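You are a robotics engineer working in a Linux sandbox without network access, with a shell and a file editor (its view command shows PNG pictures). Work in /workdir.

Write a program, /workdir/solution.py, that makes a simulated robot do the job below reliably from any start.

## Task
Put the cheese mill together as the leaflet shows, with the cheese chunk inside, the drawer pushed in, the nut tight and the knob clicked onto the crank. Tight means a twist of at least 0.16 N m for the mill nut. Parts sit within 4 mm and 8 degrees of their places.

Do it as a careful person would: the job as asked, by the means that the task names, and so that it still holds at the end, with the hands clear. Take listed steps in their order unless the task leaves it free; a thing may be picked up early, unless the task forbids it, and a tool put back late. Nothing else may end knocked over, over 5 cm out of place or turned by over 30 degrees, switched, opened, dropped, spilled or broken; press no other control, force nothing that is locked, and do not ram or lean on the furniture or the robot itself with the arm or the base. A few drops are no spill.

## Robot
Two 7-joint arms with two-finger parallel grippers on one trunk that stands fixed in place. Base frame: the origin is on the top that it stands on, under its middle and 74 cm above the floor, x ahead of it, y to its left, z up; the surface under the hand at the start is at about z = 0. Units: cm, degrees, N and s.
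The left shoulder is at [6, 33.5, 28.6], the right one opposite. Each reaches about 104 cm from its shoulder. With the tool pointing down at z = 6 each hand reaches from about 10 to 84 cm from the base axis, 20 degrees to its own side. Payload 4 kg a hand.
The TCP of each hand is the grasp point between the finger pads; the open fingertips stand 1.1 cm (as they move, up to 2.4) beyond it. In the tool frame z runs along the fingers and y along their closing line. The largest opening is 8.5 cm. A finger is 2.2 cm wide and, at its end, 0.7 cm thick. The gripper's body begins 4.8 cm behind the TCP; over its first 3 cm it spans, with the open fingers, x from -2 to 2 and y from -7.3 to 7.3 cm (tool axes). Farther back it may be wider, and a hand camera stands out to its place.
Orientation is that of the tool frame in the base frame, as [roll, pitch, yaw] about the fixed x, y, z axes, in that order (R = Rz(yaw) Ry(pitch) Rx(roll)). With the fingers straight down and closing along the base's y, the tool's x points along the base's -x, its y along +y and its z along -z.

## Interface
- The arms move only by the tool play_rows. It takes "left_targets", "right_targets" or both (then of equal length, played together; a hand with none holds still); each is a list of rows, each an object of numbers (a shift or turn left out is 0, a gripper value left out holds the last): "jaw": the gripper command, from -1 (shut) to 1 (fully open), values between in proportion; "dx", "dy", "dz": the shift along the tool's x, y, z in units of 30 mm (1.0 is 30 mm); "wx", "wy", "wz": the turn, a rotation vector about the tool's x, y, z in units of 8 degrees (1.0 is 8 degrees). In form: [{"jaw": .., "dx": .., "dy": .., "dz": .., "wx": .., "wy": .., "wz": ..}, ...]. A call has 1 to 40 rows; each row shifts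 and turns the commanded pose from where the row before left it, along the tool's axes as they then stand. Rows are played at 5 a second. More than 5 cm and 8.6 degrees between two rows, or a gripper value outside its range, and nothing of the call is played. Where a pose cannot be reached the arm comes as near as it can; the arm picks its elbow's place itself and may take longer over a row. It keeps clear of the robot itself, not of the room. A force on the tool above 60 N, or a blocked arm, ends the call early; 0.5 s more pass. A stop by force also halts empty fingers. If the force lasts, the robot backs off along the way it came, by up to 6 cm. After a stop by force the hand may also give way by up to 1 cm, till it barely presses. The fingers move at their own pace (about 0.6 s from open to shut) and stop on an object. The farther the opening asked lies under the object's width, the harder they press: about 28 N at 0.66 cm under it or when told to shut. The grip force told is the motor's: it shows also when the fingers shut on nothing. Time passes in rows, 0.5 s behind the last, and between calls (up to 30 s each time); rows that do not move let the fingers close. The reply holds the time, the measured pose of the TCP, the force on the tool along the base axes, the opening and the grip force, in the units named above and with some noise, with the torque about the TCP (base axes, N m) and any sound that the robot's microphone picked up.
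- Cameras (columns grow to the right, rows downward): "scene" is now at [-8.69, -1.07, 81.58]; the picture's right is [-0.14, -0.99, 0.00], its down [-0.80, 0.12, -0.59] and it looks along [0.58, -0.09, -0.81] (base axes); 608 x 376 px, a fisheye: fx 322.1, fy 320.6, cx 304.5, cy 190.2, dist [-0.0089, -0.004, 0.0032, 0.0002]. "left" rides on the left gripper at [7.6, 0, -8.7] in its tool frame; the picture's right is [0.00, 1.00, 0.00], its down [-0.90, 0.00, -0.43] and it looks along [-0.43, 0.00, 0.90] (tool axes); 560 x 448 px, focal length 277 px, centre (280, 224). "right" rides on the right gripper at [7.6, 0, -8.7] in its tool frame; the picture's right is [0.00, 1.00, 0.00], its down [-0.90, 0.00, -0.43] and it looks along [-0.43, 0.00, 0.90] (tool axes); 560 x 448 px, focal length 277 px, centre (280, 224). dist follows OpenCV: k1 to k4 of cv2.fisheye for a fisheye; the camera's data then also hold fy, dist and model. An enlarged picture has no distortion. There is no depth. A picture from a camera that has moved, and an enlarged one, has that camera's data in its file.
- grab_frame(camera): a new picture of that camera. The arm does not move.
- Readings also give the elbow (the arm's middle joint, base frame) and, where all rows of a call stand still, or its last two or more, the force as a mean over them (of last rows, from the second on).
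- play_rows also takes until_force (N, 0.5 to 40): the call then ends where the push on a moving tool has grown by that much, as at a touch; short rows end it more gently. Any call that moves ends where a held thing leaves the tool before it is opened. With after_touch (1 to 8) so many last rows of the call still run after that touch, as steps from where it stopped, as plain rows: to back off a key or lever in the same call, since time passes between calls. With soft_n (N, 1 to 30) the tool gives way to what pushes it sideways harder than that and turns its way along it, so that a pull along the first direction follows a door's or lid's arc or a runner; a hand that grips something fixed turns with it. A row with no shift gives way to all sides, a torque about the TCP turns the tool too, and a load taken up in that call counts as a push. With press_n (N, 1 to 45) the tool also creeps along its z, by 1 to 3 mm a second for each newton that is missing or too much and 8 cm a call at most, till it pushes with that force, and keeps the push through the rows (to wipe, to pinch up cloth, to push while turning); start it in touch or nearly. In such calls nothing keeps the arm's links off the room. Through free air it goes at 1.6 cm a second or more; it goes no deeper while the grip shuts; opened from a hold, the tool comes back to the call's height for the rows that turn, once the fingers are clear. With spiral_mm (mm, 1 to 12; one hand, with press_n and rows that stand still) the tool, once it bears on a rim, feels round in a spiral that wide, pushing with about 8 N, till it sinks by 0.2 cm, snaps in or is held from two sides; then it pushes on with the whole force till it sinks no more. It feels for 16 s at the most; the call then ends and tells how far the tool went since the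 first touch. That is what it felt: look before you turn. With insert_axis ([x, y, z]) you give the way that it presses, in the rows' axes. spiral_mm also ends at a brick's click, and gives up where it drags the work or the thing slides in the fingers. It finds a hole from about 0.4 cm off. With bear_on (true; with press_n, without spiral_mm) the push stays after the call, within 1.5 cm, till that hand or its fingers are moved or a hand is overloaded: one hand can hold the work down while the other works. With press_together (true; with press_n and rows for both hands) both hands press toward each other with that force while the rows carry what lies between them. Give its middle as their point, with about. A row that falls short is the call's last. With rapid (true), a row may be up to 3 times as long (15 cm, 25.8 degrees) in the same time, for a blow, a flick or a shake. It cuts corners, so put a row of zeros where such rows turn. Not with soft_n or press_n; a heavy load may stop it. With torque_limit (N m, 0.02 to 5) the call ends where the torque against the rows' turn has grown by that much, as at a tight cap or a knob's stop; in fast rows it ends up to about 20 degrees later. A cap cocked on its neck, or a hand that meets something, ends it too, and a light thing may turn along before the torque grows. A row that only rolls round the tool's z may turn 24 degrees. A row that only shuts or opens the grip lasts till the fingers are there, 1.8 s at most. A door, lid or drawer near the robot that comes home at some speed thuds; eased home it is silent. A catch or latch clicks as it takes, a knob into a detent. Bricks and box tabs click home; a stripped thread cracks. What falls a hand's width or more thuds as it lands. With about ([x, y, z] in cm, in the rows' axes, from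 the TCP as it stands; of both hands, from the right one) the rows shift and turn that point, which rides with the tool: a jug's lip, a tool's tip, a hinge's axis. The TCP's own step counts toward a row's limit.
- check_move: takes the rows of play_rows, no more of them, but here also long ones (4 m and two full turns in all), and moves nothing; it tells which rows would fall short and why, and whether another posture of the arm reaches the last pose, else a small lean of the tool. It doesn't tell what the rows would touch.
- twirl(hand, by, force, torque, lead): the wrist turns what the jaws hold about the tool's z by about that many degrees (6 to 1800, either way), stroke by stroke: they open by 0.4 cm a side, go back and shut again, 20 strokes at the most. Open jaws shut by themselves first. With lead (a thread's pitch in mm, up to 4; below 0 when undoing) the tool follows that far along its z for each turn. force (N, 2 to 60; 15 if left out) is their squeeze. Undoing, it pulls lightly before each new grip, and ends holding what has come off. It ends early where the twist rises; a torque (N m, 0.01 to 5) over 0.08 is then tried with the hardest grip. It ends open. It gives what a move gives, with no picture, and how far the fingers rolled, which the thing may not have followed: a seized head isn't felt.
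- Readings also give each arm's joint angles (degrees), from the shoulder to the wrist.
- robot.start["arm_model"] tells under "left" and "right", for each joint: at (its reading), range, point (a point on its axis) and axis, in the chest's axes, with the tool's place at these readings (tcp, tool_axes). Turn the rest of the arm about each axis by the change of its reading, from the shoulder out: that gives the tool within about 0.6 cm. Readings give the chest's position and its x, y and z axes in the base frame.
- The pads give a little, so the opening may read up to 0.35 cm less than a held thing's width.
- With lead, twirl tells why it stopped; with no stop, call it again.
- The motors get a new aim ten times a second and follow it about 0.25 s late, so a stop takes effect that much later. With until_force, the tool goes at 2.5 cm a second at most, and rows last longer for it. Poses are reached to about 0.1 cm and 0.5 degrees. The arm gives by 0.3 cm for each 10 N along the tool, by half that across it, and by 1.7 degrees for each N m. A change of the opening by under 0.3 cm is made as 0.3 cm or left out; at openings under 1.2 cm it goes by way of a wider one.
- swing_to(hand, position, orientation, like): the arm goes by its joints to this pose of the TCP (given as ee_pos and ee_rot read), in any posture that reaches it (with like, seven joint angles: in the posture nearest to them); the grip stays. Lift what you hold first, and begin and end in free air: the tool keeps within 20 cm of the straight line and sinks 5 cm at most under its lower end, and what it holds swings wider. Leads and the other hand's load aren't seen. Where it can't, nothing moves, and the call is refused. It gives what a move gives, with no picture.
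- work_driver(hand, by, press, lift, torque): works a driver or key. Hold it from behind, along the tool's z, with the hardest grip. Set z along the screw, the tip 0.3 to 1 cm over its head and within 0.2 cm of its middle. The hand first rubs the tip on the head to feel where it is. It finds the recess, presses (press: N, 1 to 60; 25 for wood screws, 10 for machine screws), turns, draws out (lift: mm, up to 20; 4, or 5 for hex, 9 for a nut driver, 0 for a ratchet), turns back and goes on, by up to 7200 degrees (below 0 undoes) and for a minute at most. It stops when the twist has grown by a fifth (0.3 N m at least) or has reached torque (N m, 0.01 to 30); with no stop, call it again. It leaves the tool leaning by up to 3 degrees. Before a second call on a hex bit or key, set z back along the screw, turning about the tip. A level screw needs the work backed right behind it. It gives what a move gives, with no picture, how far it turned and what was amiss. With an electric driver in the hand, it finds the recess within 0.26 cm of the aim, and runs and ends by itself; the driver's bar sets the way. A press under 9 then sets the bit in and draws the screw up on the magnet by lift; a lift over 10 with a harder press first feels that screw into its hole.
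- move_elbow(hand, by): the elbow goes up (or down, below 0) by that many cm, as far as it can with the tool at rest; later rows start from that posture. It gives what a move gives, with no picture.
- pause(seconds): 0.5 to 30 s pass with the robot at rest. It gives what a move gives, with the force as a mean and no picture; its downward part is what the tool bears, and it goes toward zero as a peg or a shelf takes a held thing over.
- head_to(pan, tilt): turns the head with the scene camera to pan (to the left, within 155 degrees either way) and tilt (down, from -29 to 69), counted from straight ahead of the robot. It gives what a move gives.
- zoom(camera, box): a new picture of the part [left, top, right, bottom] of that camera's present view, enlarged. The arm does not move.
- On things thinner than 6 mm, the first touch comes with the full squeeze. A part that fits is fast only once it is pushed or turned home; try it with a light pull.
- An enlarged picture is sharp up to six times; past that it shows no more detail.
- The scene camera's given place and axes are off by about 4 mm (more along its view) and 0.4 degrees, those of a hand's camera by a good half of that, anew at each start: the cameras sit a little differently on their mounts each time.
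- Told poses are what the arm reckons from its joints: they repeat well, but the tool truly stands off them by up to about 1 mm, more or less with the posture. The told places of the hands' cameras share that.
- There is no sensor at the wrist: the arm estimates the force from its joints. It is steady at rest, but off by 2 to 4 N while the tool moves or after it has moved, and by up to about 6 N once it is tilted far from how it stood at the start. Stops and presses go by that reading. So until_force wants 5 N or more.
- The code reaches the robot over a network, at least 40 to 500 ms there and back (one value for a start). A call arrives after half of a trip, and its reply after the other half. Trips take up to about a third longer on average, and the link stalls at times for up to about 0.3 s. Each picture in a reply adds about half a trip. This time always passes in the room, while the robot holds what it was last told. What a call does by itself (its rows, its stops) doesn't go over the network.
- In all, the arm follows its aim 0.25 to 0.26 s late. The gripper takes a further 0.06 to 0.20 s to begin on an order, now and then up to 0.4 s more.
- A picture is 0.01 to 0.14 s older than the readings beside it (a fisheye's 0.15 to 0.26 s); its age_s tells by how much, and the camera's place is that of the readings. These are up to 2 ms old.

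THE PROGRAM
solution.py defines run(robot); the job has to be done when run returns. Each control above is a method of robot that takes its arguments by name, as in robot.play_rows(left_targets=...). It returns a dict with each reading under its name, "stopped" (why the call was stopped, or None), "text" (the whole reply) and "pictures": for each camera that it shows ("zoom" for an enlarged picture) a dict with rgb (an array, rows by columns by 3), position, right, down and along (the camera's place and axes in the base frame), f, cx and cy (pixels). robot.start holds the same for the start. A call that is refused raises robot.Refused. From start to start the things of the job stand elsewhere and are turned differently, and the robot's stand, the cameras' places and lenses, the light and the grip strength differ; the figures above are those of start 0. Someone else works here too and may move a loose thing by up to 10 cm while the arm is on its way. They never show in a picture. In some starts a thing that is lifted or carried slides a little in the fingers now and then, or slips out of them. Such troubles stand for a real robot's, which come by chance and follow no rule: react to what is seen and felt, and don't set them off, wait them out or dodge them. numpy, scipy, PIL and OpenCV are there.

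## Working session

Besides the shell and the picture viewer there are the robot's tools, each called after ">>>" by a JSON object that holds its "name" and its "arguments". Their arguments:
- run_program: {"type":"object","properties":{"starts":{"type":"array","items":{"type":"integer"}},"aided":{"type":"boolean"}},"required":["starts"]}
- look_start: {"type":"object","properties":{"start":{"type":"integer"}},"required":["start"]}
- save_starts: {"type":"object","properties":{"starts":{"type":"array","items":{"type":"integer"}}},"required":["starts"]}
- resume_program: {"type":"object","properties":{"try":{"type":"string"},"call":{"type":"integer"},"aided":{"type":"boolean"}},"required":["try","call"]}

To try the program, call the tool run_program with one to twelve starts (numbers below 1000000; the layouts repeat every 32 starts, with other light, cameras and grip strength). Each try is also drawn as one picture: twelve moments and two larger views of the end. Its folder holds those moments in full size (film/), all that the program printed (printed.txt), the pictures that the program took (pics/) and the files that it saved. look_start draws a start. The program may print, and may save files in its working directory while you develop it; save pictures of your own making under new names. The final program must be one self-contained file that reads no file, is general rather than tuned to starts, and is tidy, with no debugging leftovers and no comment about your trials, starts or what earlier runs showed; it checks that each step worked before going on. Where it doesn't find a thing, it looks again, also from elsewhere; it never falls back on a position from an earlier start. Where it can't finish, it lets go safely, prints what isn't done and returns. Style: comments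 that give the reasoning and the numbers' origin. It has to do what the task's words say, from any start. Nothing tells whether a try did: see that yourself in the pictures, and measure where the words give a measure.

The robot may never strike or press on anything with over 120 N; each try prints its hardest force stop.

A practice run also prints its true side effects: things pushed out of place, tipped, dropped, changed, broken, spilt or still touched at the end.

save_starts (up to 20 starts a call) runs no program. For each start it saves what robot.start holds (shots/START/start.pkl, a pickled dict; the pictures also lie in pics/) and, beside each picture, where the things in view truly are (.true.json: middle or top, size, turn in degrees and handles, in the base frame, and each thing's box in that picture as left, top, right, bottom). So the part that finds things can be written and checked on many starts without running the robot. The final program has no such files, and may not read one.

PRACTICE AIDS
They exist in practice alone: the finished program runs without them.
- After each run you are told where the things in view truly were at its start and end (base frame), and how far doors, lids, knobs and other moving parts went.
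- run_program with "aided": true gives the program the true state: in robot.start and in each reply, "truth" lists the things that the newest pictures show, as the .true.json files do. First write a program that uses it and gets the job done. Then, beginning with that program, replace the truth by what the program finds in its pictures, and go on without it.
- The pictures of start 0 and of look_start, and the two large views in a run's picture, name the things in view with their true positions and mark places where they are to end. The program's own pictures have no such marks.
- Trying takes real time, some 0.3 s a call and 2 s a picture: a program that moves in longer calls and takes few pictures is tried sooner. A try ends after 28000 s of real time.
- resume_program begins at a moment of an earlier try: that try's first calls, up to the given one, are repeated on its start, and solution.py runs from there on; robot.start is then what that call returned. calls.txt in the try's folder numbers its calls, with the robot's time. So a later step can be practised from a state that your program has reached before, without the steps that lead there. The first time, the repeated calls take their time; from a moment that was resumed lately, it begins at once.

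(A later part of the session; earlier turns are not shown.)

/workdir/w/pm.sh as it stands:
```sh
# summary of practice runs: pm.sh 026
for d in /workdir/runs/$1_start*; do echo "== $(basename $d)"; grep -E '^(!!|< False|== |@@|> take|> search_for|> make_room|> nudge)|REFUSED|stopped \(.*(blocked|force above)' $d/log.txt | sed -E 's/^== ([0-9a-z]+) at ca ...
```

```bash
cd /workdir/w/src && cat h_survey.py g_hand.py
```

```text
# ------------------------------------------------------------------- keeping track of things

# Parts of the head's fisheye picture (608 x 376) that, enlarged, cover the table before it.
HEAD_BOXES = ([70, 60, 370, 360], [240, 60, 540, 360], [190, 30, 420, 260])
SURE = 0.5      # a fit counts when this share of its outline lies on edges: twice as much as by chance


def is_sure(name, fit):
    """Of the glass barrel's outline, a quarter is too faint to show."""
    return fit.support > SURE * (0.75 if name == 'barrel' else 1)


def bears_out(name, fit, T):
    """A fit that only finds a part where it is believed to be needs less."""
    return is_sure(name, fit) or (fit.support > 0.7 * SURE and gap_between(fit.pose, T)[0] < 0.3)


def turns_of(name, T, roughly):
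    """The turns worth trying when a part is fitted again; from afar its two ends may be mixed up."""
    period = period_of(name, T)
    if period == 60 and roughly:
        return range(-24, 25, 8)
    return (0,) if not period else (0, -8, 8, 180, 172, 188) if roughly else (0, -8, 8)


def fit_lying(view, name, T, reach, others, roughly=False):
    """Fit a part that lies within `reach` of T. On its side, a round part rocks by some degrees,
    and the knob may have tipped from its head onto its neck."""
    starts, loose = [T], {}
    if 45 < lean(T) < 160:
        starts += [settled(name, T, R) for R in RESTS[name] if roughly and 10 < abs(lean(R) - lean(T)) < 30]
        loose = dict(height=0.08, tip=4)
    best = likeliest(locate([view], SHAPES[name], U, reach, turns_of(name, U, roughly), others, **loose)
                     for U in starts)
    best.pose = spun_like(name, best.pose, T)
    return best


def homes(name, seat):
    """The poses of a part in its seat. Until the nut holds it, the crank may tip over the edge of the lid's boss."""
    return [seat @ pose((2.4, 0, 0), pitch=sag) @ pose((-2.4, 0, 0)) for sag in (0, 7, 14)[:3 if name == 'crank' else 1]]


def is_home(name, T, seat):
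    """Whether a part that is seen at T is in its seat: the task's 4 mm and 8 degrees, and the error of a fit."""
    gaps = [gap_between(spun_like(name, T, home), home) for home in homes(name, seat)]
    return any(length < 0.5 and angle < 10 for length, angle in gaps)


def is_apart(point, parts):
    """Whether a point is too far from all these (name, pose) to be one of them."""
    return all(np.linalg.norm((point - middle_of(name, T))[:2]) > 2.5 for name, T in parts)


def claim(candidates, taken):
    """Give each name its best candidate, the surest first, so that no spot is given twice."""
    chosen = {}
    for _, name, T in candidates:
        if name not in chosen and is_apart(middle_of(name, T), {**taken, **chosen}.items()):
            chosen[name] = T
    return chosen


class Workplace:
    """The two hands and the head, with what they know of the table."""

    def __init__(self, robot):
        self.robot, self.scene = robot, Scene()
        chest = np.eye(4)
        chest[:3] = np.c_[np.transpose(robot.start['chest axes']), robot.start['chest position']]
        self.hands = [Hand(robot, side, chest) for side in ('left', 'right')]
        for hand in self.hands:
            self.scene.poses[f'{hand.side} foot'] = pose((*hand.arm.points[0, :2], 0))
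        self.planner = Planner(self.scene, self.hands)

    def travel(self, hand, q):
        """Bring a hand to a posture, with the other one folded away."""
        self.park(self.planner.other(hand))
        if not self.follow_route(hand, q):
            hand.refused.append(hand.arm.pose_at(q))
            raise Barred(f'there is no free way for the {hand.side} arm')

    def park(self, hand):
        """Fold an arm away; as long as no free way is found, it goes back the way it came."""
        while not self.follow_route(hand, PARKED):
            if not hand.trail:
                raise Barred(f'there is no free way back for the {hand.side} arm')
            hand.swing(hand.trail.pop())
        hand.trail.clear()

    def follow_route(self, hand, q):
        """Swing to a posture; if the robot bars the shortest route, try some less like it."""
        if np.abs(hand.q - q).max() < 3:
            return True
        for skipped in (0, 2, 9):
            routes = self.planner.routes(hand, hand.q, q, hand.balls(), beside=self.planner.other(hand).q)
            route = next(itertools.islice(routes, skipped, None), None)
            if route is None:
                break
            with contextlib.suppress(Barred):
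                for posture in route:
                    start = hand.q
                    hand.swing(posture)
                    hand.trail.append(start)
                return True
        return False

    def head_views(self, pan, tilt):
        for hand in self.hands:
            self.park(hand)
        self.robot.head_to(pan=pan, tilt=tilt)
        return [self.head_zoom(box) for box in HEAD_BOXES]

    def head_zoom(self, box):
        arms = [link for hand in self.hands for link in hand.arm.links(hand.q)]
        fixtures = [(self.scene.shapes[n], self.scene.poses[n]) for n in ('post', 'left foot', 'right foot')]
        return View(self.robot.zoom(camera='scene', box=box)['pictures']['zoom'], blockers=arms + fixtures)

    def find_furniture(self, views):
        """Find the table, the mill, the leaflet and the wall behind it."""
        scene = self.scene
        scene.table = Table(views)
        finders = [Finder(view, scene.table) for view in views]
        for name in ('mill', 'leaflet'):
            shape = scene.shapes[name]
            found = [f for finder in finders for f in finder.find(name, shape, [(pose(), 360)], 3)]
            if name == 'leaflet':
                # It is put up to be read from the mill's side.
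                found = [f for f in found if apply(inv(f[1]), scene.poses['mill'][:3, 3])[0] > 0]
            if not found:
                raise Trouble(f'the {name} is not in view')
            T = max(found, key=lambda f: f[0])[1]
            view = max(views, key=lambda v: v.inside(v.project(apply(T, shape.points))).mean() + v.f / 1e4)
            # The mill looks much the same from its four sides.
            turns, reach = ((0, 90, 180, 270), 1) if name == 'mill' else ((0,), 4)
            fits = [locate([view], shape, T @ pose(yaw=turn), reach, (0, -3, 3)) for turn in turns]
            scene.poses[name] = max(fits, key=lambda f: f.support).pose
        scene.shapes['wall'], scene.poses['wall'] = scene.table.wall_behind(scene.poses['leaflet'])

    def candidates(self, views, names, least):
        """(score, name, pose) for what looks at `least` so much like the named parts, the best first."""
        scene, found = self.scene, []
        finders = [Finder(view, scene.table, scene.things(but=('head', 'wall', *names))) for view in views]
        for name, finder in itertools.product(names, finders):
            # The parts are laid out upright, but for the knob, which lies on its side; only a fall changes that.
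            rests = (rests_like(name, scene.poses[name])[:1] if name in scene.poses else
                     RESTS[name] if name in scene.handled else [RESTS[name][name == 'knob']])
            found += [(score, name, T) for score, T in
                      finder.find(name, SHAPES[name], [(R, period_of(name, R)) for R in rests]) if score > least]
        return sorted(found, key=lambda c: -c[0])

    def spot(self, views, names):
        """Note where the named parts are, as far as the views show them."""
        if names:
            taken = {name: self.scene.poses[name] for name in self.scene.loose() if name not in names}
            self.scene.poses.update(claim(self.candidates(views, names, 0.35), taken))

    def watch(self, hand):
        """Check the loose parts that the hand's camera shows well; any of them may have been moved."""
        view, doubtful = hand.look(), self.missing()
        for name in self.scene.loose():
            shape, T = SHAPES[name], self.scene.poses[name]
            others = self.scene.things(but=(name, 'head'))
            shown = len(seen_edges(view, shape, T, others)) / len(shape.edges(T, view.eye))
            if shown > 0.6 and np.linalg.norm(T[:3, 3] - view.eye) < 45:
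                fit = fit_lying(view, name, T, 2, others, roughly=True)
                if bears_out(name, fit, T):
                    self.scene.poses[name] = fit.pose
                else:
                    doubtful.append(name)
        self.spot([view], doubtful)

    def face(self, point, distance, tilts, headings=range(0, 360, 30), unlike=()):
        """Bring the camera of whichever hand gets there best to face a point, from 22 degrees or
        more off the views that it is to be `unlike`; gives that hand or None."""
        paths, costs = [], []
        for (rank, tilt), heading in itertools.product(enumerate(tilts), headings):
            T = tool((0, 0, 0), heading, tilt)
            if all((T @ CAMERA)[:3, 2] @ unit(point - view.eye) < np.cos(np.radians(22)) for view in unlike):
                paths.append(moved(T, point - apply(T @ CAMERA, (0, 0, distance)))[None])
                costs.append(rank / 2)
        for _ in range(3):
            choice = paths and self.planner.reach(paths, WIDEST, self.hands, costs)
            if not choice:
                break
            hand, _, posture = choice
            hand.jaw(WIDEST)
            with contextlib.suppress(Barred):
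                self.travel(hand, posture)
                return hand
        return None

    def sights(self, point, radius, hand=None):
        """Up to three close pictures of a point, each from a new side; with a hand, the first from where that is."""
        views = []
        for _ in range(3):
            hand = (hand or self.face(point, 27, (0, 20, 35, 50), unlike=views)
                    or self.face(point, 40, (20, 45, 65, 80), unlike=views))
            if hand is None:
                return
            views.append(hand.look(point, radius))
            yield views[-1]
            hand = None

    def identify(self, name, point):
        """Look closely at a point from two sides, to tell whether the part is there and how it lies."""
        scene = self.scene
        views = list(itertools.islice(self.sights(point, SHAPES[name].radius + 3), 2))
        fit = views and fit_fallen(views, name, point, scene.table, scene.things(but=['head']))
        if fit and is_sure(name, fit):
            scene.poses[name] = fit.pose
        return name in scene.poses

    def outlooks(self, near):
        """Views of the table: of the place where a part was last, then from the head, then from
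        the hands over all those stretches that the arms' feet or tall things may hide."""
        scene = self.scene
        hand = self.face(near * [1, 1, 0], 40, (25, 45, 65))
        if hand:
            yield [hand.look()]
        yield self.head_views(0, 58)
        grid = itertools.product(*(np.linspace(18 - h, h - 18, int(np.ceil(h / 17))) for h in scene.table.half))
        for spot in sorted(apply(scene.table.pose, [(x, y, 0) for x, y in grid]), key=lambda p: np.linalg.norm(p - near)):
            hand = self.face(spot, 40, (25, 45, 65))
            if hand:
                yield [hand.look()]

    def search_for(self, name, last=None):
        """Find a part that has fallen, has been moved or has not been seen yet; False if it is nowhere."""
        scene, tried = self.scene, []
        near = scene.poses.pop(name, scene.poses['mill'] if last is None else last)[:3, 3]
        # What slips over the mill may hang on the spindle.
        if name in scene.handled and np.linalg.norm((near - scene.seat(name)[:3, 3])[:2]) < 6:
            T = self.see_at_mill(name)
            if T is not None:
                scene.poses[name] = T
                return True
        for views in self.outlooks(near):
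            self.spot(views, [other for other in self.missing() if other != name])
            # A part that leans on something fits none of its rests well, so weak leads are followed, too.
            for _, _, T in self.candidates(views, [name], 0.2)[:4]:
                point = middle_of(name, T)
                if is_apart(point, tried + [(other, scene.poses[other]) for other in scene.loose()]):
                    tried.append((name, T))
                    if self.identify(name, point):
                        return True
        return False

    def measure_leaflet(self):
        """Parts may lie close under the leaflet, so a hand's camera measures it more finely."""
        scene, T = self.scene, self.scene.poses['leaflet']
        hand = self.face(apply(T, (-4, 0, 8)), 42, (60, 45, 75), bearing(-T[:, 0]) + np.arange(-45, 46, 15))
        if hand:
            fit = locate([hand.look()], LEAFLET, T, 3, (0, -3, 3), scene.things(but=('leaflet', 'head')), level=3)
            if fit.support > SURE:
                scene.poses['leaflet'], scene.margins['leaflet'] = fit.pose, 1

    def missing(self):
        return [name for name in ORDER if name not in self.scene.poses]

    def survey(self):
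        # The hands start low over the table; no thing on it is over 27 cm high.
        for hand in self.hands:
            hand.go(raised(hand.pose, max(40 - hand.pose[2, 3], 0)))
        views = self.head_views(0, 58)
        self.find_furniture(views)
        self.spot(views, ORDER)
        for hand in self.hands:
            self.calibrate(hand)
        self.measure_leaflet()

    def calibrate(self, hand):
        """Measure the mill, and the error of the hand's camera, from three sides."""
        above = self.scene.poses['mill'][:3, 3] + [0, 0, SPINDLE_TOP + 7]
        paths = [np.array([tool(above, heading + roll) for roll in (-90, -45, 0, 45, 90, 45, 0)])
                 for heading in range(0, 360, 30)]
        choice = self.planner.reach(paths, WIDEST, [hand])
        if choice is None:
            raise Trouble(f'the {hand.side} hand cannot look at the mill')
        _, path, q = choice
        hand.jaw(WIDEST)
        self.travel(hand, q)
        hand.mount, tools, fits = np.eye(4), [], []
        for T in path[:5:2]:
            hand.go(T)
            mill, others = self.scene.poses['mill'], self.scene.things(but=('mill', 'head'))
            view = hand.look(apply(mill, (1, 0, 5)), 11)
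            fit = locate([view], MILL, mill, 1.5, (0, -2, 2), others, height=0.3, tip=0.5)
            if fit.support < SURE:
                raise Trouble('the mill is not where the head saw it')
            tools.append(hand.pose)
            fits.append(fit)
        hand.mount, self.scene.poses['mill'] = mount_error(tools, fits)

    def inspect(self, hand, name, reach, roughly=False):
        """Fit a part in an enlarged picture, within `reach` of where it is believed to be."""
        T = self.scene.poses[name]
        view = hand.look(middle_of(name, T), SHAPES[name].radius + reach + 0.3)
        return fit_lying(view, name, T, reach, self.scene.things(but=(name, 'head')), roughly)

    def see_at_mill(self, name, hand=None):
        """Look for a part in and round its seat, from more sides as long as there is doubt; gives
        its pose or None. One picture does not tell a part's height, so it is only enough
        when it is taken by the hand that has just felt the part into its seat."""
        shape, seat, views, fit = SHAPES[name], self.scene.seat(name), [], None
        others = self.scene.things(but=(name, 'head'))
        # An empty seat has edges much like those of its part, so sight alone has to be surer.
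        sure = SURE if hand else SURE + 0.2
        for view in self.sights(middle_of(name, seat), shape.radius + (1.2 if hand else 3), hand):
            views.append(view)
            starts = homes(name, seat)
            if len(views) > 1:
                turns = range(0, PERIOD.get(name, 1), 10)
                starts += [U for rise in (0, 0.8, 1.6) for U in search(view, shape, raised(seat, rise), 2, turns, others)]
            fits = [refine(views, shape, U, looseness(U, level=0.3, height=0.3, tip=3), 0.3, others) for U in starts]
            fit = likeliest(fits)
            if fit.support > sure and (is_home(name, fit.pose, seat) if hand else len(views) > 1):
                break
        return fit.pose if fit and fit.support > sure else None


# ------------------------------------------------------------------------- working one hand

CAMERA = pose((7.6, 0, -8.7), pitch=-25.5) @ pose(yaw=90)   # right, down, along in the tool frame
TOUCH = 7           # N; the force reading is off by up to 4 N while the arm moves


class Hand:
    """One arm's controls, with its latest readings."""

    def __init__(self, robot, side, chest):
        self.robot, self.side = robot, side
        self.arm = Arm(robot.start['arm_model'][side], chest)
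        self.mount = np.eye(4)      # the error of the camera's told place, in the tool frame
        self.refused = []           # poses to which the robot found no way
        self.trail = []             # the postures by which it has come since it was folded away
        self.holds, self.grip, self.in_hand = None, None, None
        self.sound = ''             # the last thing that the microphone picked up
        self.read(robot.start)
        self.aim = self.pose

    def read(self, reply):
        roll, pitch, yaw = reply[f'{self.side}_ee_rot']
        self.pose = pose(reply[f'{self.side}_ee_pos'], yaw, pitch, roll)
        self.q = np.array(reply[f'{self.side}_joint angles'], float)
        self.force = np.array(reply[f'{self.side}_contact_force'], float)
        self.opening = reply[f'{self.side}_opening']
        return reply

    def call(self, control, **arguments):
        reply = self.read(getattr(self.robot, control)(**arguments))
        self.sound = next((line for line in reply['text'].splitlines() if line.startswith('heard')), self.sound)
        if self.holds and (self.opening < self.grip.width - 0.8 or 'left the tool' in (reply['stopped'] or '')):
            name, self.holds = self.holds, None
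            raise Lost(f'the {name} slipped out of the fingers')
        return reply

    def play(self, rows, **options):
        """Play any number of rows; gives the last reply."""
        for k in range(0, len(rows), 40):
            reply = self.call('play_rows', **{f'{self.side}_targets': rows[k:k + 40]}, **options)
            if reply['stopped']:
                break
        return reply

    def line(self, target, step=2.0, **options):
        """Go straight to a pose in rows of `step` cm and at most 5 degrees."""
        start = self.pose.copy()
        # The wrist sticks within 0.4 degrees of its aim; correcting that would only shake it.
        if gap_between(start, self.aim)[1] < 1:
            start[:3, :3] = self.aim[:3, :3]
        self.aim = target
        length, angle = gap_between(start, target)
        count = int(np.ceil(max(length / step, angle / 5, 1)))
        turn = twist_between(start, target)[3:] / count
        shift = (target[:3, 3] - start[:3, 3]) / count
        rows = []
        for k in range(count):
            axes = twisted(start, np.r_[0, 0, 0, k * turn])[:3, :3]
            values = np.r_[shift @ axes / 3, np.degrees(turn) / 8]
            rows.append(dict(zip(('dx', 'dy', 'dz', 'wx', 'wy', 'wz'), map(float, values))))
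        return self.play(rows, **options)

    def go(self, target, step=2.0):
        """Go to a pose through free air."""
        # After a press, the first centimetres of a move only take the load off the arm.
        for _ in range(2):
            reply = self.line(target, step)
            length = gap_between(self.pose, target)[0]
            if reply['stopped'] or length < 0.4:
                break
        if reply['stopped'] or length > 1:
            raise Trouble(f'the {self.side} arm stopped {length:.1f} cm short: {reply["stopped"]}')

    def settle(self, target, point=(0, 0, 0), within=0.04):
        """Bring a point that rides with the tool onto the vertical through its target. The
        joints stick and slip by about 1 mm, so only part of each miss is made up."""
        for _ in range(6):
            miss = apply(target, point) - apply(self.pose, point)
            if np.linalg.norm(miss * [1, 1, 0.4]) < within:
                break
            self.line(moved(target, self.pose[:3, 3] + 0.7 * miss - target[:3, 3]))

    def jaw(self, opening):
        self.play([{'jaw': float(np.clip(2 * opening / WIDEST - 1, -1, 1))}])

    def swing(self, end):
        """Go by the joints to a posture. The robot wants the tool to stay within 20 cm of the
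        straight line and to sink by 5 cm at most, so a longer arc is made in halves."""
        start = self.q
        way = self.arm.forward(np.linspace(start, end, 15))[0][:, :3, 3]
        bulge = np.linalg.norm(way - np.linspace(way[0], way[-1], 15), axis=1).max()
        if bulge > 14 or way[:, 2].min() < min(way[0, 2], way[-1, 2]) - 3:
            self.swing((start + end) / 2)
            self.swing(end)
            return
        T = self.arm.pose_at(end)
        angles = Rotation.from_matrix(T[:3, :3]).as_euler('xyz', degrees=True)
        try:
            reply = self.call('swing_to', hand=self.side, position=T[:3, 3].tolist(),
                              orientation=angles.tolist(), like=end.tolist())
        except self.robot.Refused as refusal:
            raise Barred(f'the {self.side} arm refused a swing: {refusal}') from None
        self.aim = T
        if reply['stopped']:
            self.refused.append(T)
            raise Trouble(f'the {self.side} arm did not end its swing: {reply["stopped"]}')
        if np.abs(self.q - end).max() > 12:
            raise Barred(f'the {self.side} arm took another posture')

    def was_refused(self, T):
        return any(length < 6 and angle < 40 for length, angle in (gap_between(T, U) for U in self.refused))

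    def balls(self):
        balls = hand_balls(self.opening)
        return np.vstack([balls, load_balls(self.holds, self.in_hand)]) if self.holds else balls

    def look(self, point=None, radius=None):
        """A picture from the hand's camera: all of it, or enlarged around a point."""
        if point is None:
            picture = self.robot.grab_frame(camera=self.side)['pictures'][self.side]
        else:
            x, y, depth = apply(inv(self.pose @ CAMERA), point)
            box = window(np.array([280, 224]) + 277 * np.array([x, y]) / depth, 277 * radius / depth, (560, 448))
            picture = self.robot.zoom(camera=self.side, box=box)['pictures']['zoom']
        return View(picture, self.pose @ self.mount @ inv(self.pose), [(finger_shape(self.opening), self.pose)])


def window(centre, radius, size):
    """A zoom box of the picture's proportions that holds a circle; pictures are sharp up to 6 times."""
    size = np.array(size)
    half = size / size.min() * np.clip(radius, size.min() / 12, size.min() / 2)
    centre = np.clip(centre, half, size - half)
    return [int(round(v)) for v in (*(centre - half), *(centre + half))]


def mount_error(tools, fits):
    """The error of a hand camera's told place, and the mill's pose, from fits of the mill in
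    pictures taken at several rolls of the hand: the error turns with the hand, the mill does not."""
    upright = pose((*fits[0].pose[:2, 3], 0), bearing(fits[0].pose[:, 0]))
    # The task gives the camera's error as about 2 mm and 0.2 degrees; the mill stands on z = 0.
    sigma = np.r_[[0.2] * 3, np.radians([0.2] * 3), 10, 10, 0.03, np.radians([0.15, 0.15, 20])]
    roots = [np.linalg.cholesky(fit.info + 1e-6 * np.eye(6)).T for fit in fits]

    def unpack(x):
        return twisted(CAMERA, x[:6]) @ inv(CAMERA), twisted(upright, x[6:])

    def misses(x):
        mount, mill = unpack(x)
        return np.concatenate([x / sigma] + [root @ twist_between(fit.pose, T @ inv(mount) @ inv(T) @ mill)
                                             for T, fit, root in zip(tools, fits, roots)])

    return unpack(least_squares(misses, np.zeros(12), x_scale=sigma).x)
```

```bash
cd /workdir/w/src && cat c_view.py d_find.py
```

```text
# ------------------------------------------------------------------------ pictures and fits

class View:
    """A picture without distortion, with its camera's pose."""

    def __init__(self, picture, correction=np.eye(4), blockers=()):
        self.rgb = np.asarray(picture['rgb'])[..., :3]
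        axes = np.array([picture[k] for k in ('right', 'down', 'along')], float)
        self.axes = axes @ correction[:3, :3].T
        self.eye = apply(correction, picture['position'])
        self.f, self.centre = picture['f'], np.array([picture['cx'], picture['cy']]) - 0.5
        self.size = np.array(self.rgb.shape[1::-1])
        self.blockers = list(blockers)
        self._slopes = {}

    def project(self, points):
        q = (np.asarray(points, float) - self.eye) @ self.axes.T
        return self.centre + self.f * q[..., :2] / np.maximum(q[..., 2:], 0.1)

    def rays(self, pixels):
        uv = (np.asarray(pixels, float) - self.centre) / self.f
        return np.concatenate([uv, np.ones_like(uv[..., :1])], -1) @ self.axes

    def on_level(self, pixels, z):
        d = self.rays(pixels)
        return self.eye + d * (z - self.eye[2]) / np.minimum(d[..., 2:], -1e-3)

    def scale(self, point):
        """Pixels per cm at a point."""
        return self.f / max((point - self.eye) @ self.axes[2], 1.0)

    def inside(self, pixels, border=3):
        return ((pixels > border) & (pixels < self.size - 1 - border)).all(-1)

    def slopes(self, blur):
        """Gradient pictures along u and v, in grey levels of step height.

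        The channels are brightness and two colour differences. The latter count double,
        because shadows and plank joints, which are not the parts' edges, lack them."""
        blur = 2 ** (round(2 * np.log2(max(blur, 1))) / 2)
        if blur not in self._slopes:
            mix = np.array([[0.33, 0.33, 0.33], [1, -1, 0], [0.4, 0.4, -0.8]], np.float32)
            smooth = cv2.GaussianBlur(self.rgb.astype(np.float32) @ mix.T, (0, 0), blur)
            self._slopes[blur] = [g * np.float32(2.5 * blur) for g in np.gradient(smooth, axis=(1, 0))]
        return self._slopes[blur]

    def edge_strength(self, pixels, normals, blur):
        """How much more the colour changes across than along the expected edges (rows x samples)."""
        u, v = (np.ascontiguousarray(pixels[..., k], np.float32) for k in (0, 1))
        gu, gv = (cv2.remap(g, u, v, cv2.INTER_CUBIC) for g in self.slopes(blur))
        nu, nv = normals[..., :1], normals[..., 1:]
        return np.linalg.norm(gu * nu + gv * nv, axis=-1) - np.linalg.norm(gv * nu - gu * nv, axis=-1)

    def normals(self, points, tangents):
        t = self.project(points + 0.01 * tangents) - self.project(points)
        return unit(t)[..., ::-1] * [-1, 1], np.linalg.norm(t, axis=-1) * 100

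    def silhouette(self, shape, T, corner=(0, 0), size=None):
        """Mask of the pixels that the shape covers, in a window of the picture."""
        mask = np.zeros(tuple(self.size[::-1] if size is None else size[::-1]), np.uint8)
        for solid in shape.solids:
            points = apply(T, solid.corners)
            points = points[(points - self.eye) @ self.axes[2] > 1]
            if len(points) > 2:
                uv = np.round(16 * (self.project(points) - corner)).astype(np.int32)
                cv2.fillConvexPoly(mask, cv2.convexHull(uv), 1, shift=4)
        return mask


@dataclass
class Fit:
    pose: np.ndarray
    support: float      # share of the outline that has a picture's edge on it
    seen: float         # share of the outline that nothing hides
    length: float       # of the outline that is seen, in pixels
    info: np.ndarray    # inverse covariance of the pose's twist, from the picture alone


def likeliest(fits):
    """An outline speaks for its pose as far as it lies on edges more often than by chance (a quarter)."""
    return max(fits, key=lambda f: (f.support - 0.25) * f.length, default=None)


def seen_edges(view, shape, T, others):
    i = shape.edges(T, view.eye, view.blockers + list(others))
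    return i[view.inside(view.project(apply(T, shape.points[i])))]


def search(view, shape, T, reach, turns=(0,), others=(), keep=3, frame=None):
    """The shifts (within `reach`) and turns of T that put most of its outline on edges. They lie
    in the x-y plane of `frame`, which is level through the shape's middle if left out."""
    middle = apply(T, shape.middle)
    frame = pose(middle) if frame is None else frame
    scale = view.scale(middle)
    step = max(reach / 8, 1.2 / scale)
    grid = np.arange(-np.ceil(reach / step), np.ceil(reach / step) + 1) * step
    shifts = np.array([(x, y, 0) for x in grid for y in grid]) @ frame[:3, :3].T
    found = []
    for turn in turns:
        U = frame @ pose(yaw=turn) @ inv(frame) @ T
        i = seen_edges(view, shape, U, others)
        if len(i) < 10:
            continue
        i = i[::1 + len(i) // 250]
        points = apply(U, shape.points[i])
        normals, stretch = view.normals(points, shape.tangents[i] @ U[:3, :3].T)
        strength = view.edge_strength(view.project(points + shifts[:, None]), normals, 0.6 * step * scale)
        weight = stretch * shape.lengths[i]
        score = (strength / (np.abs(strength) + 8)) @ weight / weight.sum()
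        table = score.reshape(len(grid), -1).astype(np.float32)
        peaks = np.flatnonzero(table >= cv2.dilate(table, np.ones((3, 3))))
        found += [(score[k], moved(U, shifts[k])) for k in peaks[np.argsort(-score[peaks])[:keep]]]
    return [U for _, U in sorted(found, key=lambda f: -f[0])[:keep]] or [T]


def looseness(T, level=1.0, height=0.05, tip=0.1, turn=10.0, axes=np.eye(3)):
    """Prior for a fit: how far (one sigma) T may shift and turn about the given axes."""
    R = np.kron(np.eye(2), axes.T @ T[:3, :3])
    sigma = np.r_[np.broadcast_to(level, 2), height, np.radians(np.r_[np.broadcast_to(tip, 2), turn])]
    return R.T @ np.diag(sigma ** -2.0) @ R


def refine(views, shape, T, prior, reach, others=(), anchor=None):
    """Slide the shape's edges onto the pictures' edges, looking `reach` cm to each side at first."""
    anchor = T if anchor is None else anchor
    info, support, seen = np.zeros((6, 6)), 0.0, 0.0
    for narrowing in (1, 0.6, 0.35, 0.2, 0.1):
        rows, matched, shown, whole = [], 0.0, 1e-9, 1e-9
        for view in views:
            i = seen_edges(view, shape, T, others)
            if len(i) < 10:
                continue
            points = apply(T, shape.points[i])
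            scale = view.scale(points.mean(0))
            span = max(reach * narrowing * scale, 2.5)
            uv = view.project(points)
            normals, stretch = view.normals(points, shape.tangents[i] @ T[:3, :3].T)
            steps = np.linspace(-span, span, 21)
            strength = view.edge_strength(uv[:, None] + steps[:, None] * normals[:, None],
                                          normals[:, None], span / 4)
            peak = (strength[:, 1:-1] >= strength[:, :-2]) & (strength[:, 1:-1] >= strength[:, 2:])
            merit = np.sqrt(strength[:, 1:-1].clip(0)) * peak * np.exp(-(steps[1:-1] / span) ** 2)
            k = merit.argmax(1) + 1
            a, b, c = (strength[np.arange(len(k)), k + d] for d in (-1, 0, 1))
            offset = steps[k] + (span / 20 * (a - c) / np.minimum(a - 2 * b + c, -1e-6)).clip(-1, 1)
            # Grain makes edges of about 3 grey levels; real ones count in full from about 10.
            trust = np.clip((b - 2) / 8, 0, 1) * (merit.max(1) > 0)
            pixels = stretch * shape.lengths[i]
            rows.append((view, i, uv + offset[:, None] * normals, normals,
                         trust * np.minimum(pixels / 6, 1), max(span / 4, 0.7)))
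            near = np.abs(offset) < max(1.2, 0.03 * scale)
            matched += pixels @ (near * np.clip((b - 2) / 3, 0, 1) * (merit.max(1) > 0))
            shown += pixels.sum()
            whole += pixels.sum() * len(shape.edges(T, view.eye)) / len(i)
        support, seen = matched / shown, shown / whole
        for _ in range(3):
            info, pull = np.zeros((6, 6)), np.zeros(6)
            for view, i, target, normals, weight, tolerance in rows:
                points = apply(T, shape.points[i])
                uv = view.project(points)
                miss = ((target - uv) * normals).sum(1)
                depth = (points - view.eye) @ view.axes[2]
                slope = (view.f * normals @ view.axes[:2]
                         - ((uv - view.centre) * normals).sum(1)[:, None] * view.axes[2]) / depth[:, None]
                slope = slope @ T[:3, :3]
                J = np.c_[slope, np.cross(shape.points[i], slope)]
                # The errors of neighbouring samples go together, so ten count as one.
                w = weight / (tolerance ** 2 + miss ** 2) / 10
                info += J.T @ (J * w[:, None])
                pull += J.T @ (w * miss)
            T = twisted(T, np.linalg.solve(info + prior, pull + prior @ twist_between(T, anchor)))
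    return Fit(T, support, seen, shown, info)


def locate(views, shape, T, reach, turns=(0,), others=(), **loose):
    """The best fit of a shape that lies within `reach` of T."""
    starts = search(views[0], shape, T, reach, turns, others)
    fits = [refine(views, shape, U, looseness(U, **loose), min(reach / 2, 0.3), others) for U in starts]
    best = likeliest(fits)
    if best.support < 0.8:
        # Where two edges run close together, a fit can come to rest between them.
        starts = [moved(best.pose, (x, y, 0)) for x, y in ring(0.15, 6)]
        fits += [refine(views, shape, U, looseness(U, **loose), 0.15, others) for U in starts]
    return likeliest(fits)


# ---------------------------------------------------------------------- finding the things

# Colours as ranges of log(red / green), log(blue / green) and log(green), each less the
# table's value in the same picture, which takes out the light and the camera's colour cast.
STEEL = ((0.08, 0.27), (0.07, 0.35), (-0.6, 2))
BLACK = ((0.05, 0.27), (0.06, 0.35), (-3, -0.45))
BROWN = ((0.22, 0.62), (-0.25, 0.2), (-3, -0.2))
BRASS = ((0.1, 0.55), (-1.5, -0.3), (-1.2, 2))
PALE = ((0.1, 0.45), (-0.5, 0.05), (-0.8, 2))
RED = ((0.6, 3), (-0.4, 0.5), (-3, 2))
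PINK = ((0.35, 3), (0.05, 0.5), (-0.6, 2))
GLASS = ((-0.08, 0.09), (0.06, 0.2), (-1, 1))
WOOD = ((0.2, 0.65), (-0.6, -0.05), (-1.2, 1))
PAPER = ((0.06, 0.27), (0.08, 0.27), (0.1, 2))
COLOURS = {'drawer': [BROWN, BRASS], 'disc': [STEEL], 'cheese': [PALE], 'barrel': [GLASS],
           'plate': [BLACK], 'lid': [RED, PINK], 'crank': [STEEL], 'nut': [BRASS, PALE],
           'knob': [BROWN], 'mill': [WOOD, STEEL], 'leaflet': [PAPER]}


def log_colours(rgb):
    L = np.log(cv2.GaussianBlur(rgb.astype(np.float32), (0, 0), 0.7) + 6)
    return np.stack([L[..., 0] - L[..., 1], L[..., 2] - L[..., 1], L[..., 1]], -1)


def table_mask(colours):
    """The table is the only large green surface; a colour cast trades red for blue, so the
    sum of the two ratios tells green under any light."""
    smooth = cv2.blur(colours, (5, 5))
    green = (smooth[..., 0] + smooth[..., 1] < -0.2) & (smooth[..., 0] < 0.0) & (smooth[..., 2] > 3.8)
    return cv2.morphologyEx(green.astype(np.uint8), cv2.MORPH_OPEN, np.ones((7, 7))) > 0


class Table:
    """The table's top as a rectangle."""

    def __init__(self, views):
        points = []
        for view in views:
            mask = table_mask(log_colours(view.rgb))
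            _, labels, stats, _ = cv2.connectedComponentsWithStats(mask.astype(np.uint8))
            large = np.flatnonzero(stats[1:, cv2.CC_STAT_AREA] > 0.01 * mask.size) + 1
            v, u = np.nonzero(np.isin(labels, large))
            points.append(view.on_level(np.c_[u, v][::7], 0)[:, :2])
        points = np.vstack(points).astype(np.float32)
        if len(points) < 500:
            raise Trouble('the table is not in view')
        (x, y), size, angle = cv2.minAreaRect(points)
        self.pose, self.half = pose((x, y, 0), angle), np.array(size) / 2

    def margin(self, point):
        """How far inside the edge a point lies."""
        return (self.half - np.abs(apply(inv(self.pose), point)[..., :2])).min(-1)

    def bears(self, point):
        """Whether a thing's middle is over the top, whose edge is only known to a centimetre."""
        return self.margin(point) > 1.5

    def wall_behind(self, leaflet):
        """The wall runs along the table's edge at the leaflet's back."""
        sides = [self.pose @ pose(yaw=90 * k) @ pose((self.half[k % 2], 0, 0)) for k in range(4)]
        return Shape(block(0, 20, -150, 150, -5, 150)), min(sides, key=lambda T: T[:3, 0] @ leaflet[:3, 0])


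class Finder:
    """Looks for things in a wide picture: by colour, then by outline, then by edges."""

    def __init__(self, view, table, known=()):
        self.view, self.table, self.known = view, table, list(known)
        self.colours = log_colours(view.rgb)
        green = table_mask(self.colours)
        if green.mean() > 0.01:
            self.colours -= np.median(self.colours[green], 0)
        self.green = green.astype(np.float32)
        covered = np.zeros(green.shape, np.uint8)
        for shape, T in view.blockers + self.known:
            covered |= view.silhouette(shape, T)
        self.free = 1 - covered.astype(np.float32)

    def likeness(self, name, pixels):
        colours = self.colours
        if name == 'barrel':
            # The glass shifts the table's colour less than shade does: compare with what is near.
            near = cv2.GaussianBlur(colours * self.green[..., None], (0, 0), pixels)
            near /= cv2.GaussianBlur(self.green, (0, 0), pixels)[..., None] + 1e-3
            colours = cv2.blur(colours - near, (3, 3))
        ranges = np.array(COLOURS[name], np.float32)[:, None, None]
        outside = np.maximum(ranges[..., 0] - colours, colours - ranges[..., 1]) / [0.05, 0.05, 0.2]
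        return (1 - outside.max(-1).clip(0, 1)).max(0).astype(np.float32) * self.free

    def seeds(self, like, pixels, count):
        """The places where the colour stands out most from its surroundings, at the thing's size."""
        response = cv2.GaussianBlur(like, (0, 0), pixels / 2.5) - cv2.GaussianBlur(like, (0, 0), pixels)
        size = 2 * int(pixels / 2) + 3
        v, u = np.nonzero((response >= cv2.dilate(response, np.ones((size, size)))) & (response > 0.02))
        uv = np.c_[u, v][np.argsort(-response[v, u])]
        return uv[self.table.margin(self.view.on_level(uv, 0)) > -pixels / 6][:count]

    def match(self, like, shape, T, slack):
        """Shift T, by up to `slack`, to where the colour fills its silhouette and stops at its rim."""
        middle = apply(T, shape.middle)
        centre, scale = self.view.project(middle), self.view.scale(middle)
        edge = int(slack * scale)
        side = int(2.8 * shape.radius * scale + 12) + 2 * edge
        corner = np.round(centre - side / 2).astype(int)
        if side > 3 * self.view.size.max():
            return -1.0, T
        shrink = min(1.0, 70 / (side - 2 * edge))
        M = np.array([[shrink, 0, -corner[0] * shrink], [0, shrink, -corner[1] * shrink]])
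        size = (int(side * shrink),) * 2
        colour, free = (cv2.warpAffine(a, M, size) for a in (like, self.free))
        inner = self.view.silhouette(shape, T, corner + edge, (side - 2 * edge,) * 2)
        inner = cv2.resize(inner, None, fx=shrink, fy=shrink, interpolation=cv2.INTER_NEAREST)
        rim = cv2.dilate(inner, np.ones((9, 9))) - cv2.dilate(inner, np.ones((3, 3)))
        if not rim.any():
            return -1.0, T

        def mean(mask):
            total, shown = (cv2.matchTemplate(a, mask.astype(np.float32), cv2.TM_CCORR)
                            for a in (colour, free))
            return total / np.maximum(shown, 0.7 * mask.sum())

        _, score, _, at = cv2.minMaxLoc(mean(inner) - 0.7 * mean(rim))
        spot = self.view.on_level(centre + np.array(at) / shrink - edge, middle[2])
        return score, moved(T, spot - middle)

    def find(self, name, shape, rests, count=6):
        """Likely places of a thing as (score, pose), the best first. 1 is a perfect score."""
        view = self.view
        pixels = shape.radius * view.scale(view.on_level(view.size / 2, 0))
        like = self.likeness(name, pixels)
        found, slack = [], 0.6 * shape.radius
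        for seed, (rest, period) in itertools.product(self.seeds(like, pixels, count), rests):
            middle = apply(rest, shape.middle)
            at = view.on_level(seed, middle[2]) - [0, 0, middle[2]]
            tries = [self.match(like, shape, pose(at, yaw) @ moved(rest, -middle * [1, 1, 0]), slack)
                     for yaw in np.arange(0, max(period, 1), 12)]
            tries.sort(key=lambda t: -t[0])
            other_way = [t for t in tries if gap_between(t[1], tries[0][1])[1] > 120]
            for _, T in tries[:1] + other_way[:1]:
                score, T = self.match(like, shape, T, slack)
                if score < (0.15 if name == 'barrel' else 0.3):
                    continue
                turns = (-6, 0, 6) if period else (0,)
                T = search(view, shape, T, max(0.15 * shape.radius, 0.4), turns, self.known, keep=1)[0]
                fit = refine([view], shape, T, looseness(T), max(0.3, shape.radius / 20), self.known)
                if fit.seen > 0.35 and self.table.bears(apply(fit.pose, shape.middle)):
                    weight = 0.15 if name == 'barrel' else 0.5
                    found.append((score ** weight * fit.support, fit.pose))
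        return sorted(found, key=lambda f: -f[0])


def attitudes(name):
    """Lists of poses: each of a part's rests at every 15 degrees of turn, and last all else that
    it can lean in, 20 degrees apart."""
    rests = [[pose(yaw=yaw) @ R for yaw in range(0, max(period_of(name, R), 1), 15)] for R in RESTS[name]]
    return rests + [[pose(yaw=yaw) @ resting(name, pitch, 0, spin)
                     for pitch in range(15, 90 if name in REVERSIBLE else 180, 20)
                     for yaw in np.linspace(0, 360, int(18 * np.sin(np.radians(pitch)) + 2), endpoint=False)
                     for spin in range(0, PERIOD.get(name, 1), 20)]]


def crossing(eyes, points):
    """The point nearest to the sight lines from the eyes through the points, and how far they miss
    it. Where the lines leave its height open, it keeps that of the points."""
    across_lines = [np.eye(3) - np.outer(d, d) for d in unit(np.subtract(points, eyes))]
    point = np.linalg.solve(sum(across_lines) + np.diag([0, 0, 0.01]),
                            sum(A @ eye for A, eye in zip(across_lines, eyes)) + [0, 0, 0.01 * points[0][2]])
    return point, max(np.linalg.norm(A @ (point - eye)) for A, eye in zip(across_lines, eyes))


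def fit_fallen(views, name, near, table, others):
    """Fit a part that lies within 3 cm of a point, at rest or leaning on something, in close
    views; or None. Its silhouettes pick out the likely attitudes, and its edges decide between them."""
    shape, finders = SHAPES[name], [Finder(view, table, others) for view in views]
    # Close up, glare bleaches a part, so all that is neither table nor a known thing counts, too.
    likes = [np.maximum(finder.likeness(name, shape.radius * finder.view.scale(near)),
                        0.7 * finder.free * (1 - finder.green)) for finder in finders]

    def matched(T, slack):
        scores, shifted = zip(*(finder.match(like, shape, T, slack) for finder, like in zip(finders, likes)))
        point, miss = crossing([view.eye for view in views], [middle_of(name, U) for U in shifted])
        T = moved(T, point - middle_of(name, T))
        return np.mean(scores) - 0.2 * miss - 0.1 * abs(lowest(name, T)), T

    def is_possible(fit):
        """It has its colour, and it is neither inside the table or another thing, nor in the air."""
        low, gap = lowest(name, fit.pose), min(s.distance(U, apply(fit.pose, shape.points)).min() for s, U in others)
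        return (low > -0.4 and gap > -0.8 and min(low, gap) < 0.5 and fit.seen > 0.4
                and table.bears(middle_of(name, fit.pose)) and matched(fit.pose, 0.1)[0] > 0.3)

    *rests, leaning = (sorted((matched(moved(R, near * [1, 1, 0]), 3) for R in group), key=lambda s: -s[0])
                       for group in attitudes(name))
    fits = []
    for _, T in leaning[:20] + [start for group in rests for start in group[:3]]:
        loose = looseness(T, height=1, tip=15, turn=15)
        fit = refine(views, shape, refine(views, shape, T, loose, 0.8, others).pose, loose, 0.3, others)
        rest = settled(name, fit.pose, rests_like(name, fit.pose)[0])
        at_rest = refine(views, shape, rest, looseness(rest, tip=1), 0.3, others)
        fits.append(at_rest if at_rest.support > fit.support - 0.05 else fit)
    best = likeliest(filter(is_possible, fits))
    if best:
        # Views from different postures disagree by about 1 mm, which must not count against it.
        loose = looseness(best.pose, level=0.1, tip=1, turn=1)
        best.support = np.mean([refine([view], shape, best.pose, loose, 0.2, others).support for view in views])
    return best
```

```bash
cd /workdir && sh w/pm.sh 030 | cut -c1-330 | head -80
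```

```text
== 030_start12
lw2.66t0T ok 
1nut#45 S 180[8.1 -10.0 0.7] err 0.1 lw2.66t0F S lw2.66t0F S lw2.66t60F S lw2.66t-35F lw2.66t0T ok 
2nut#195 S 179[21.7 -13.4 0.7] err 0.1 lw2.66t0F S lw2.66t0F S lw2.66t0F S lw2.66t0F !! take : the nut slipped out of the fingers S lw2.66t60F #332 REFUSED S lw2.66t-35F !! take : the nut slipped out of the fingers S lw2.66t0F S lw2.66t0F S lw2.66t0F !! take : the nut slipped out of the fingers S lw2.66t0F S lw2.66t0F no lw2.66t
3plate#653 S 0[47.5 -1.7 3.2] err 0.1 lw1.5t10T ok 
4plate#677 S 0[45.6 4.5 3.3] err 0.1 lw1.5t10T ok 
5plate#701 S 0[45.3 1.5 3.2] err 0.1 lw1.5t10T ok lw4.78t20T ok 
6lid#747 S 1[42.8 -20.2 1.3] err 0.1 lw4.78t20T ok 
7lid#771 S 179[44.3 -25.4 1.3] err 0.0 lw7.52t60F #797 REFUSED #798 REFUSED #800 REFUSED !! set_down : there is no free way for the left arm #801 REFUSED rw7.52t60F #828 REFUSED S lw4.78t20T ok 
8lid#864 S 0[38.9 -26.2 1.3] err 0.1 rw4.78t35T ok rw1.6t45T !! take : the disc slipped out of the fingers S rw1.6t45T ok 
9disc#933 S 0[20.2 7.2 0.8] err 0.1 rw1.6t45T ok 
10disc#958 S 0[23.0 10.2 0.8] err 0.0 rw1.6t45T ok 
11disc#984 S 0[27.8 9.5 0.8] err 0.0 rw1.6t45T ok rw7.4t45T ok 
12barrel#1033 S 0[26.4 24.6 3.4] err 0.1 rw7.4t45T ok 
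13barrel#1062 S 0[29.8 17.5 3.3] err 0.2 rw7.4t45T ok 
14barrel#1091 S 0[24.9 16.7 3.4] err 0.1 rw7.4t45T ok !! set_down : the barrel slipped out of the fingers !! back_off : the barrel slipped out of the fingers end trouble the barrel slipped out of the fingers 
== 030_start19
lw2.66t0T ok 
1nut#44 S 180[42.6 -16.8 0.6] err 16.4 rw2.66t-45F S lw2.66t-35F lw2.66t0T ok 
2nut#130 S 0[26.4 -11.4 0.6] err 0.1 lw2.66t0T ok 
3nut#155 S 0[21.6 -4.6 0.6] err 0.1 lw2.66t0T ok rw1.5t20T no rw1.5t20T no S rw1.5t20T ok 
4plate#236 S 0[32.8 28.1 3.2] err 0.1 rw1.5t20T ok 
5plate#260 S 0[22.7 25.0 3.2] err 0.2 rw1.5t20T ok 
6plate#284 S 0[18.7 23.1 3.2] err 0.1 rw1.5t20T ok rw4.78t35T ok 
7lid#331 S 1[22.0 -3.8 1.3] err 0.0 rw4.78t35T ok 
8lid#359 S 1[22.5 -2.8 1.3] err 0.1 rw4.78t35T ok 
9lid#389 S 1[27.6 -4.2 1.3] err 0.1 rw4.78t20T ok rw1.6t35T ok 
10disc#435 S 0[74.1 -11.0 0.8] err 0.1 rw1.6t35T ok 
11disc#459 S 1[76.5 -11.3 0.7] err 0.1 rw1.6t35T ok 
12disc#484 S 0[78.8 -10.5 0.9] err 0.1 rw1.6t45T ok rw7.4t45T ok 
13barrel#532 S no S no S lw7.4t35T ok 
14barrel#732 S no S no S no FAILED Trouble('the barrel could not be found') 
== 030_start4
lw2.66t0T ok 
1nut#46 S 0[22.2 -19.4 0.6] err 0.1 lw2.66t0T ok 
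2nut#70 S 0[20.8 -6.1 0.7] err 0.1 lw2.66t0T ok 
3nut#94 S 0[21.9 -6.1 0.6] err 0.1 lw2.66t0T !! take : the nut slipped out of the fingers S lw2.66t10F S lw2.66t10F S lw2.66t60F S rw2.66t60F lw2.66t0T ok lw1.5t20T ok 
4plate#294 S 0[36.6 -24.4 3.2] err 0.1 lw1.5t35T ok 
5plate#318 S 110[42.6 -16.0 1.8] err 0.1 > make_room plate  S rw1.6t-45F !! take : the plate slipped out of the fingers S lw6.3t-10F S rw1.6t-35F rw1.5t35T ok 
6plate#442 S 0[39.2 -33.2 3.3] err 0.1 lw1.5t20T ok lw4.78t35T ok 
7lid#490 S 1[29.9 -50.0 1.3] err 0.1 rw4.78t35T ok 
8lid#516 S 0[27.9 -47.7 1.3] err 0.1 rw4.78t35T ok 
9lid#543 S 1[28.0 -46.5 1.3] err 0.1 rw4.78t35T ok rw1.6t35T ok 
10disc#589 S 0[33.1 22.6 0.8] err 0.0 rw1.6t35T ok 
11disc#614 S 0[35.1 20.9 0.7] err 0.1 rw1.6t45T ok 
12disc#640 S 0[34.5 16.6 0.8] err 0.0 rw1.6t35T ok rw7.4t35T ok 
13barrel#687 S 0[28.9 7.1 3.4] err 0.1 rw7.4t45T ok 
14barrel#713 S 0[29.1 10.3 3.4] err 0.1 rw7.4t45T ok 
15barrel#738 S no S no S no #968 REFUSED #969 REFUSED no FAILED Trouble('the barrel could not be found') 
== 030_start8
rw2.66t0T ok 
1nut#45 S 180[35.5 -6.7 0.7] err 0.1 rw2.66t-45F S rw2.66t0T ok 
2nut#102 S 179[9.8 -17.1 0.7] err 0.1 lw2.66t-35F S lw2.66t-35F lw2.66t0T ok 
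3nut#186 S 180[14.0 -9.7 0.7] err 19.8 lw2.66t0F S rw2.66t45F S rw2.66t45F rw2.66t0T ok lw1.5t10T ok 
4plate#317 S 0[24.9 -17.8 3.3] err 0.1 lw1.5t35T no lw1.5t35T no S lw1.5t20T !! take : the plate slipped out of the fingers S lw1.5t20T ok 
5plate#383 S 0[36.8 -21.3 3.3] err 0.1 lw1.5t20T ok 
6plate#411 S 0[43.5 -15.3 3.3] err 0.0 lw1.5t20T ok lw4.78t35T ok 
7lid#456 S 1[35.9 10.2 1.2] err 0.1 
```

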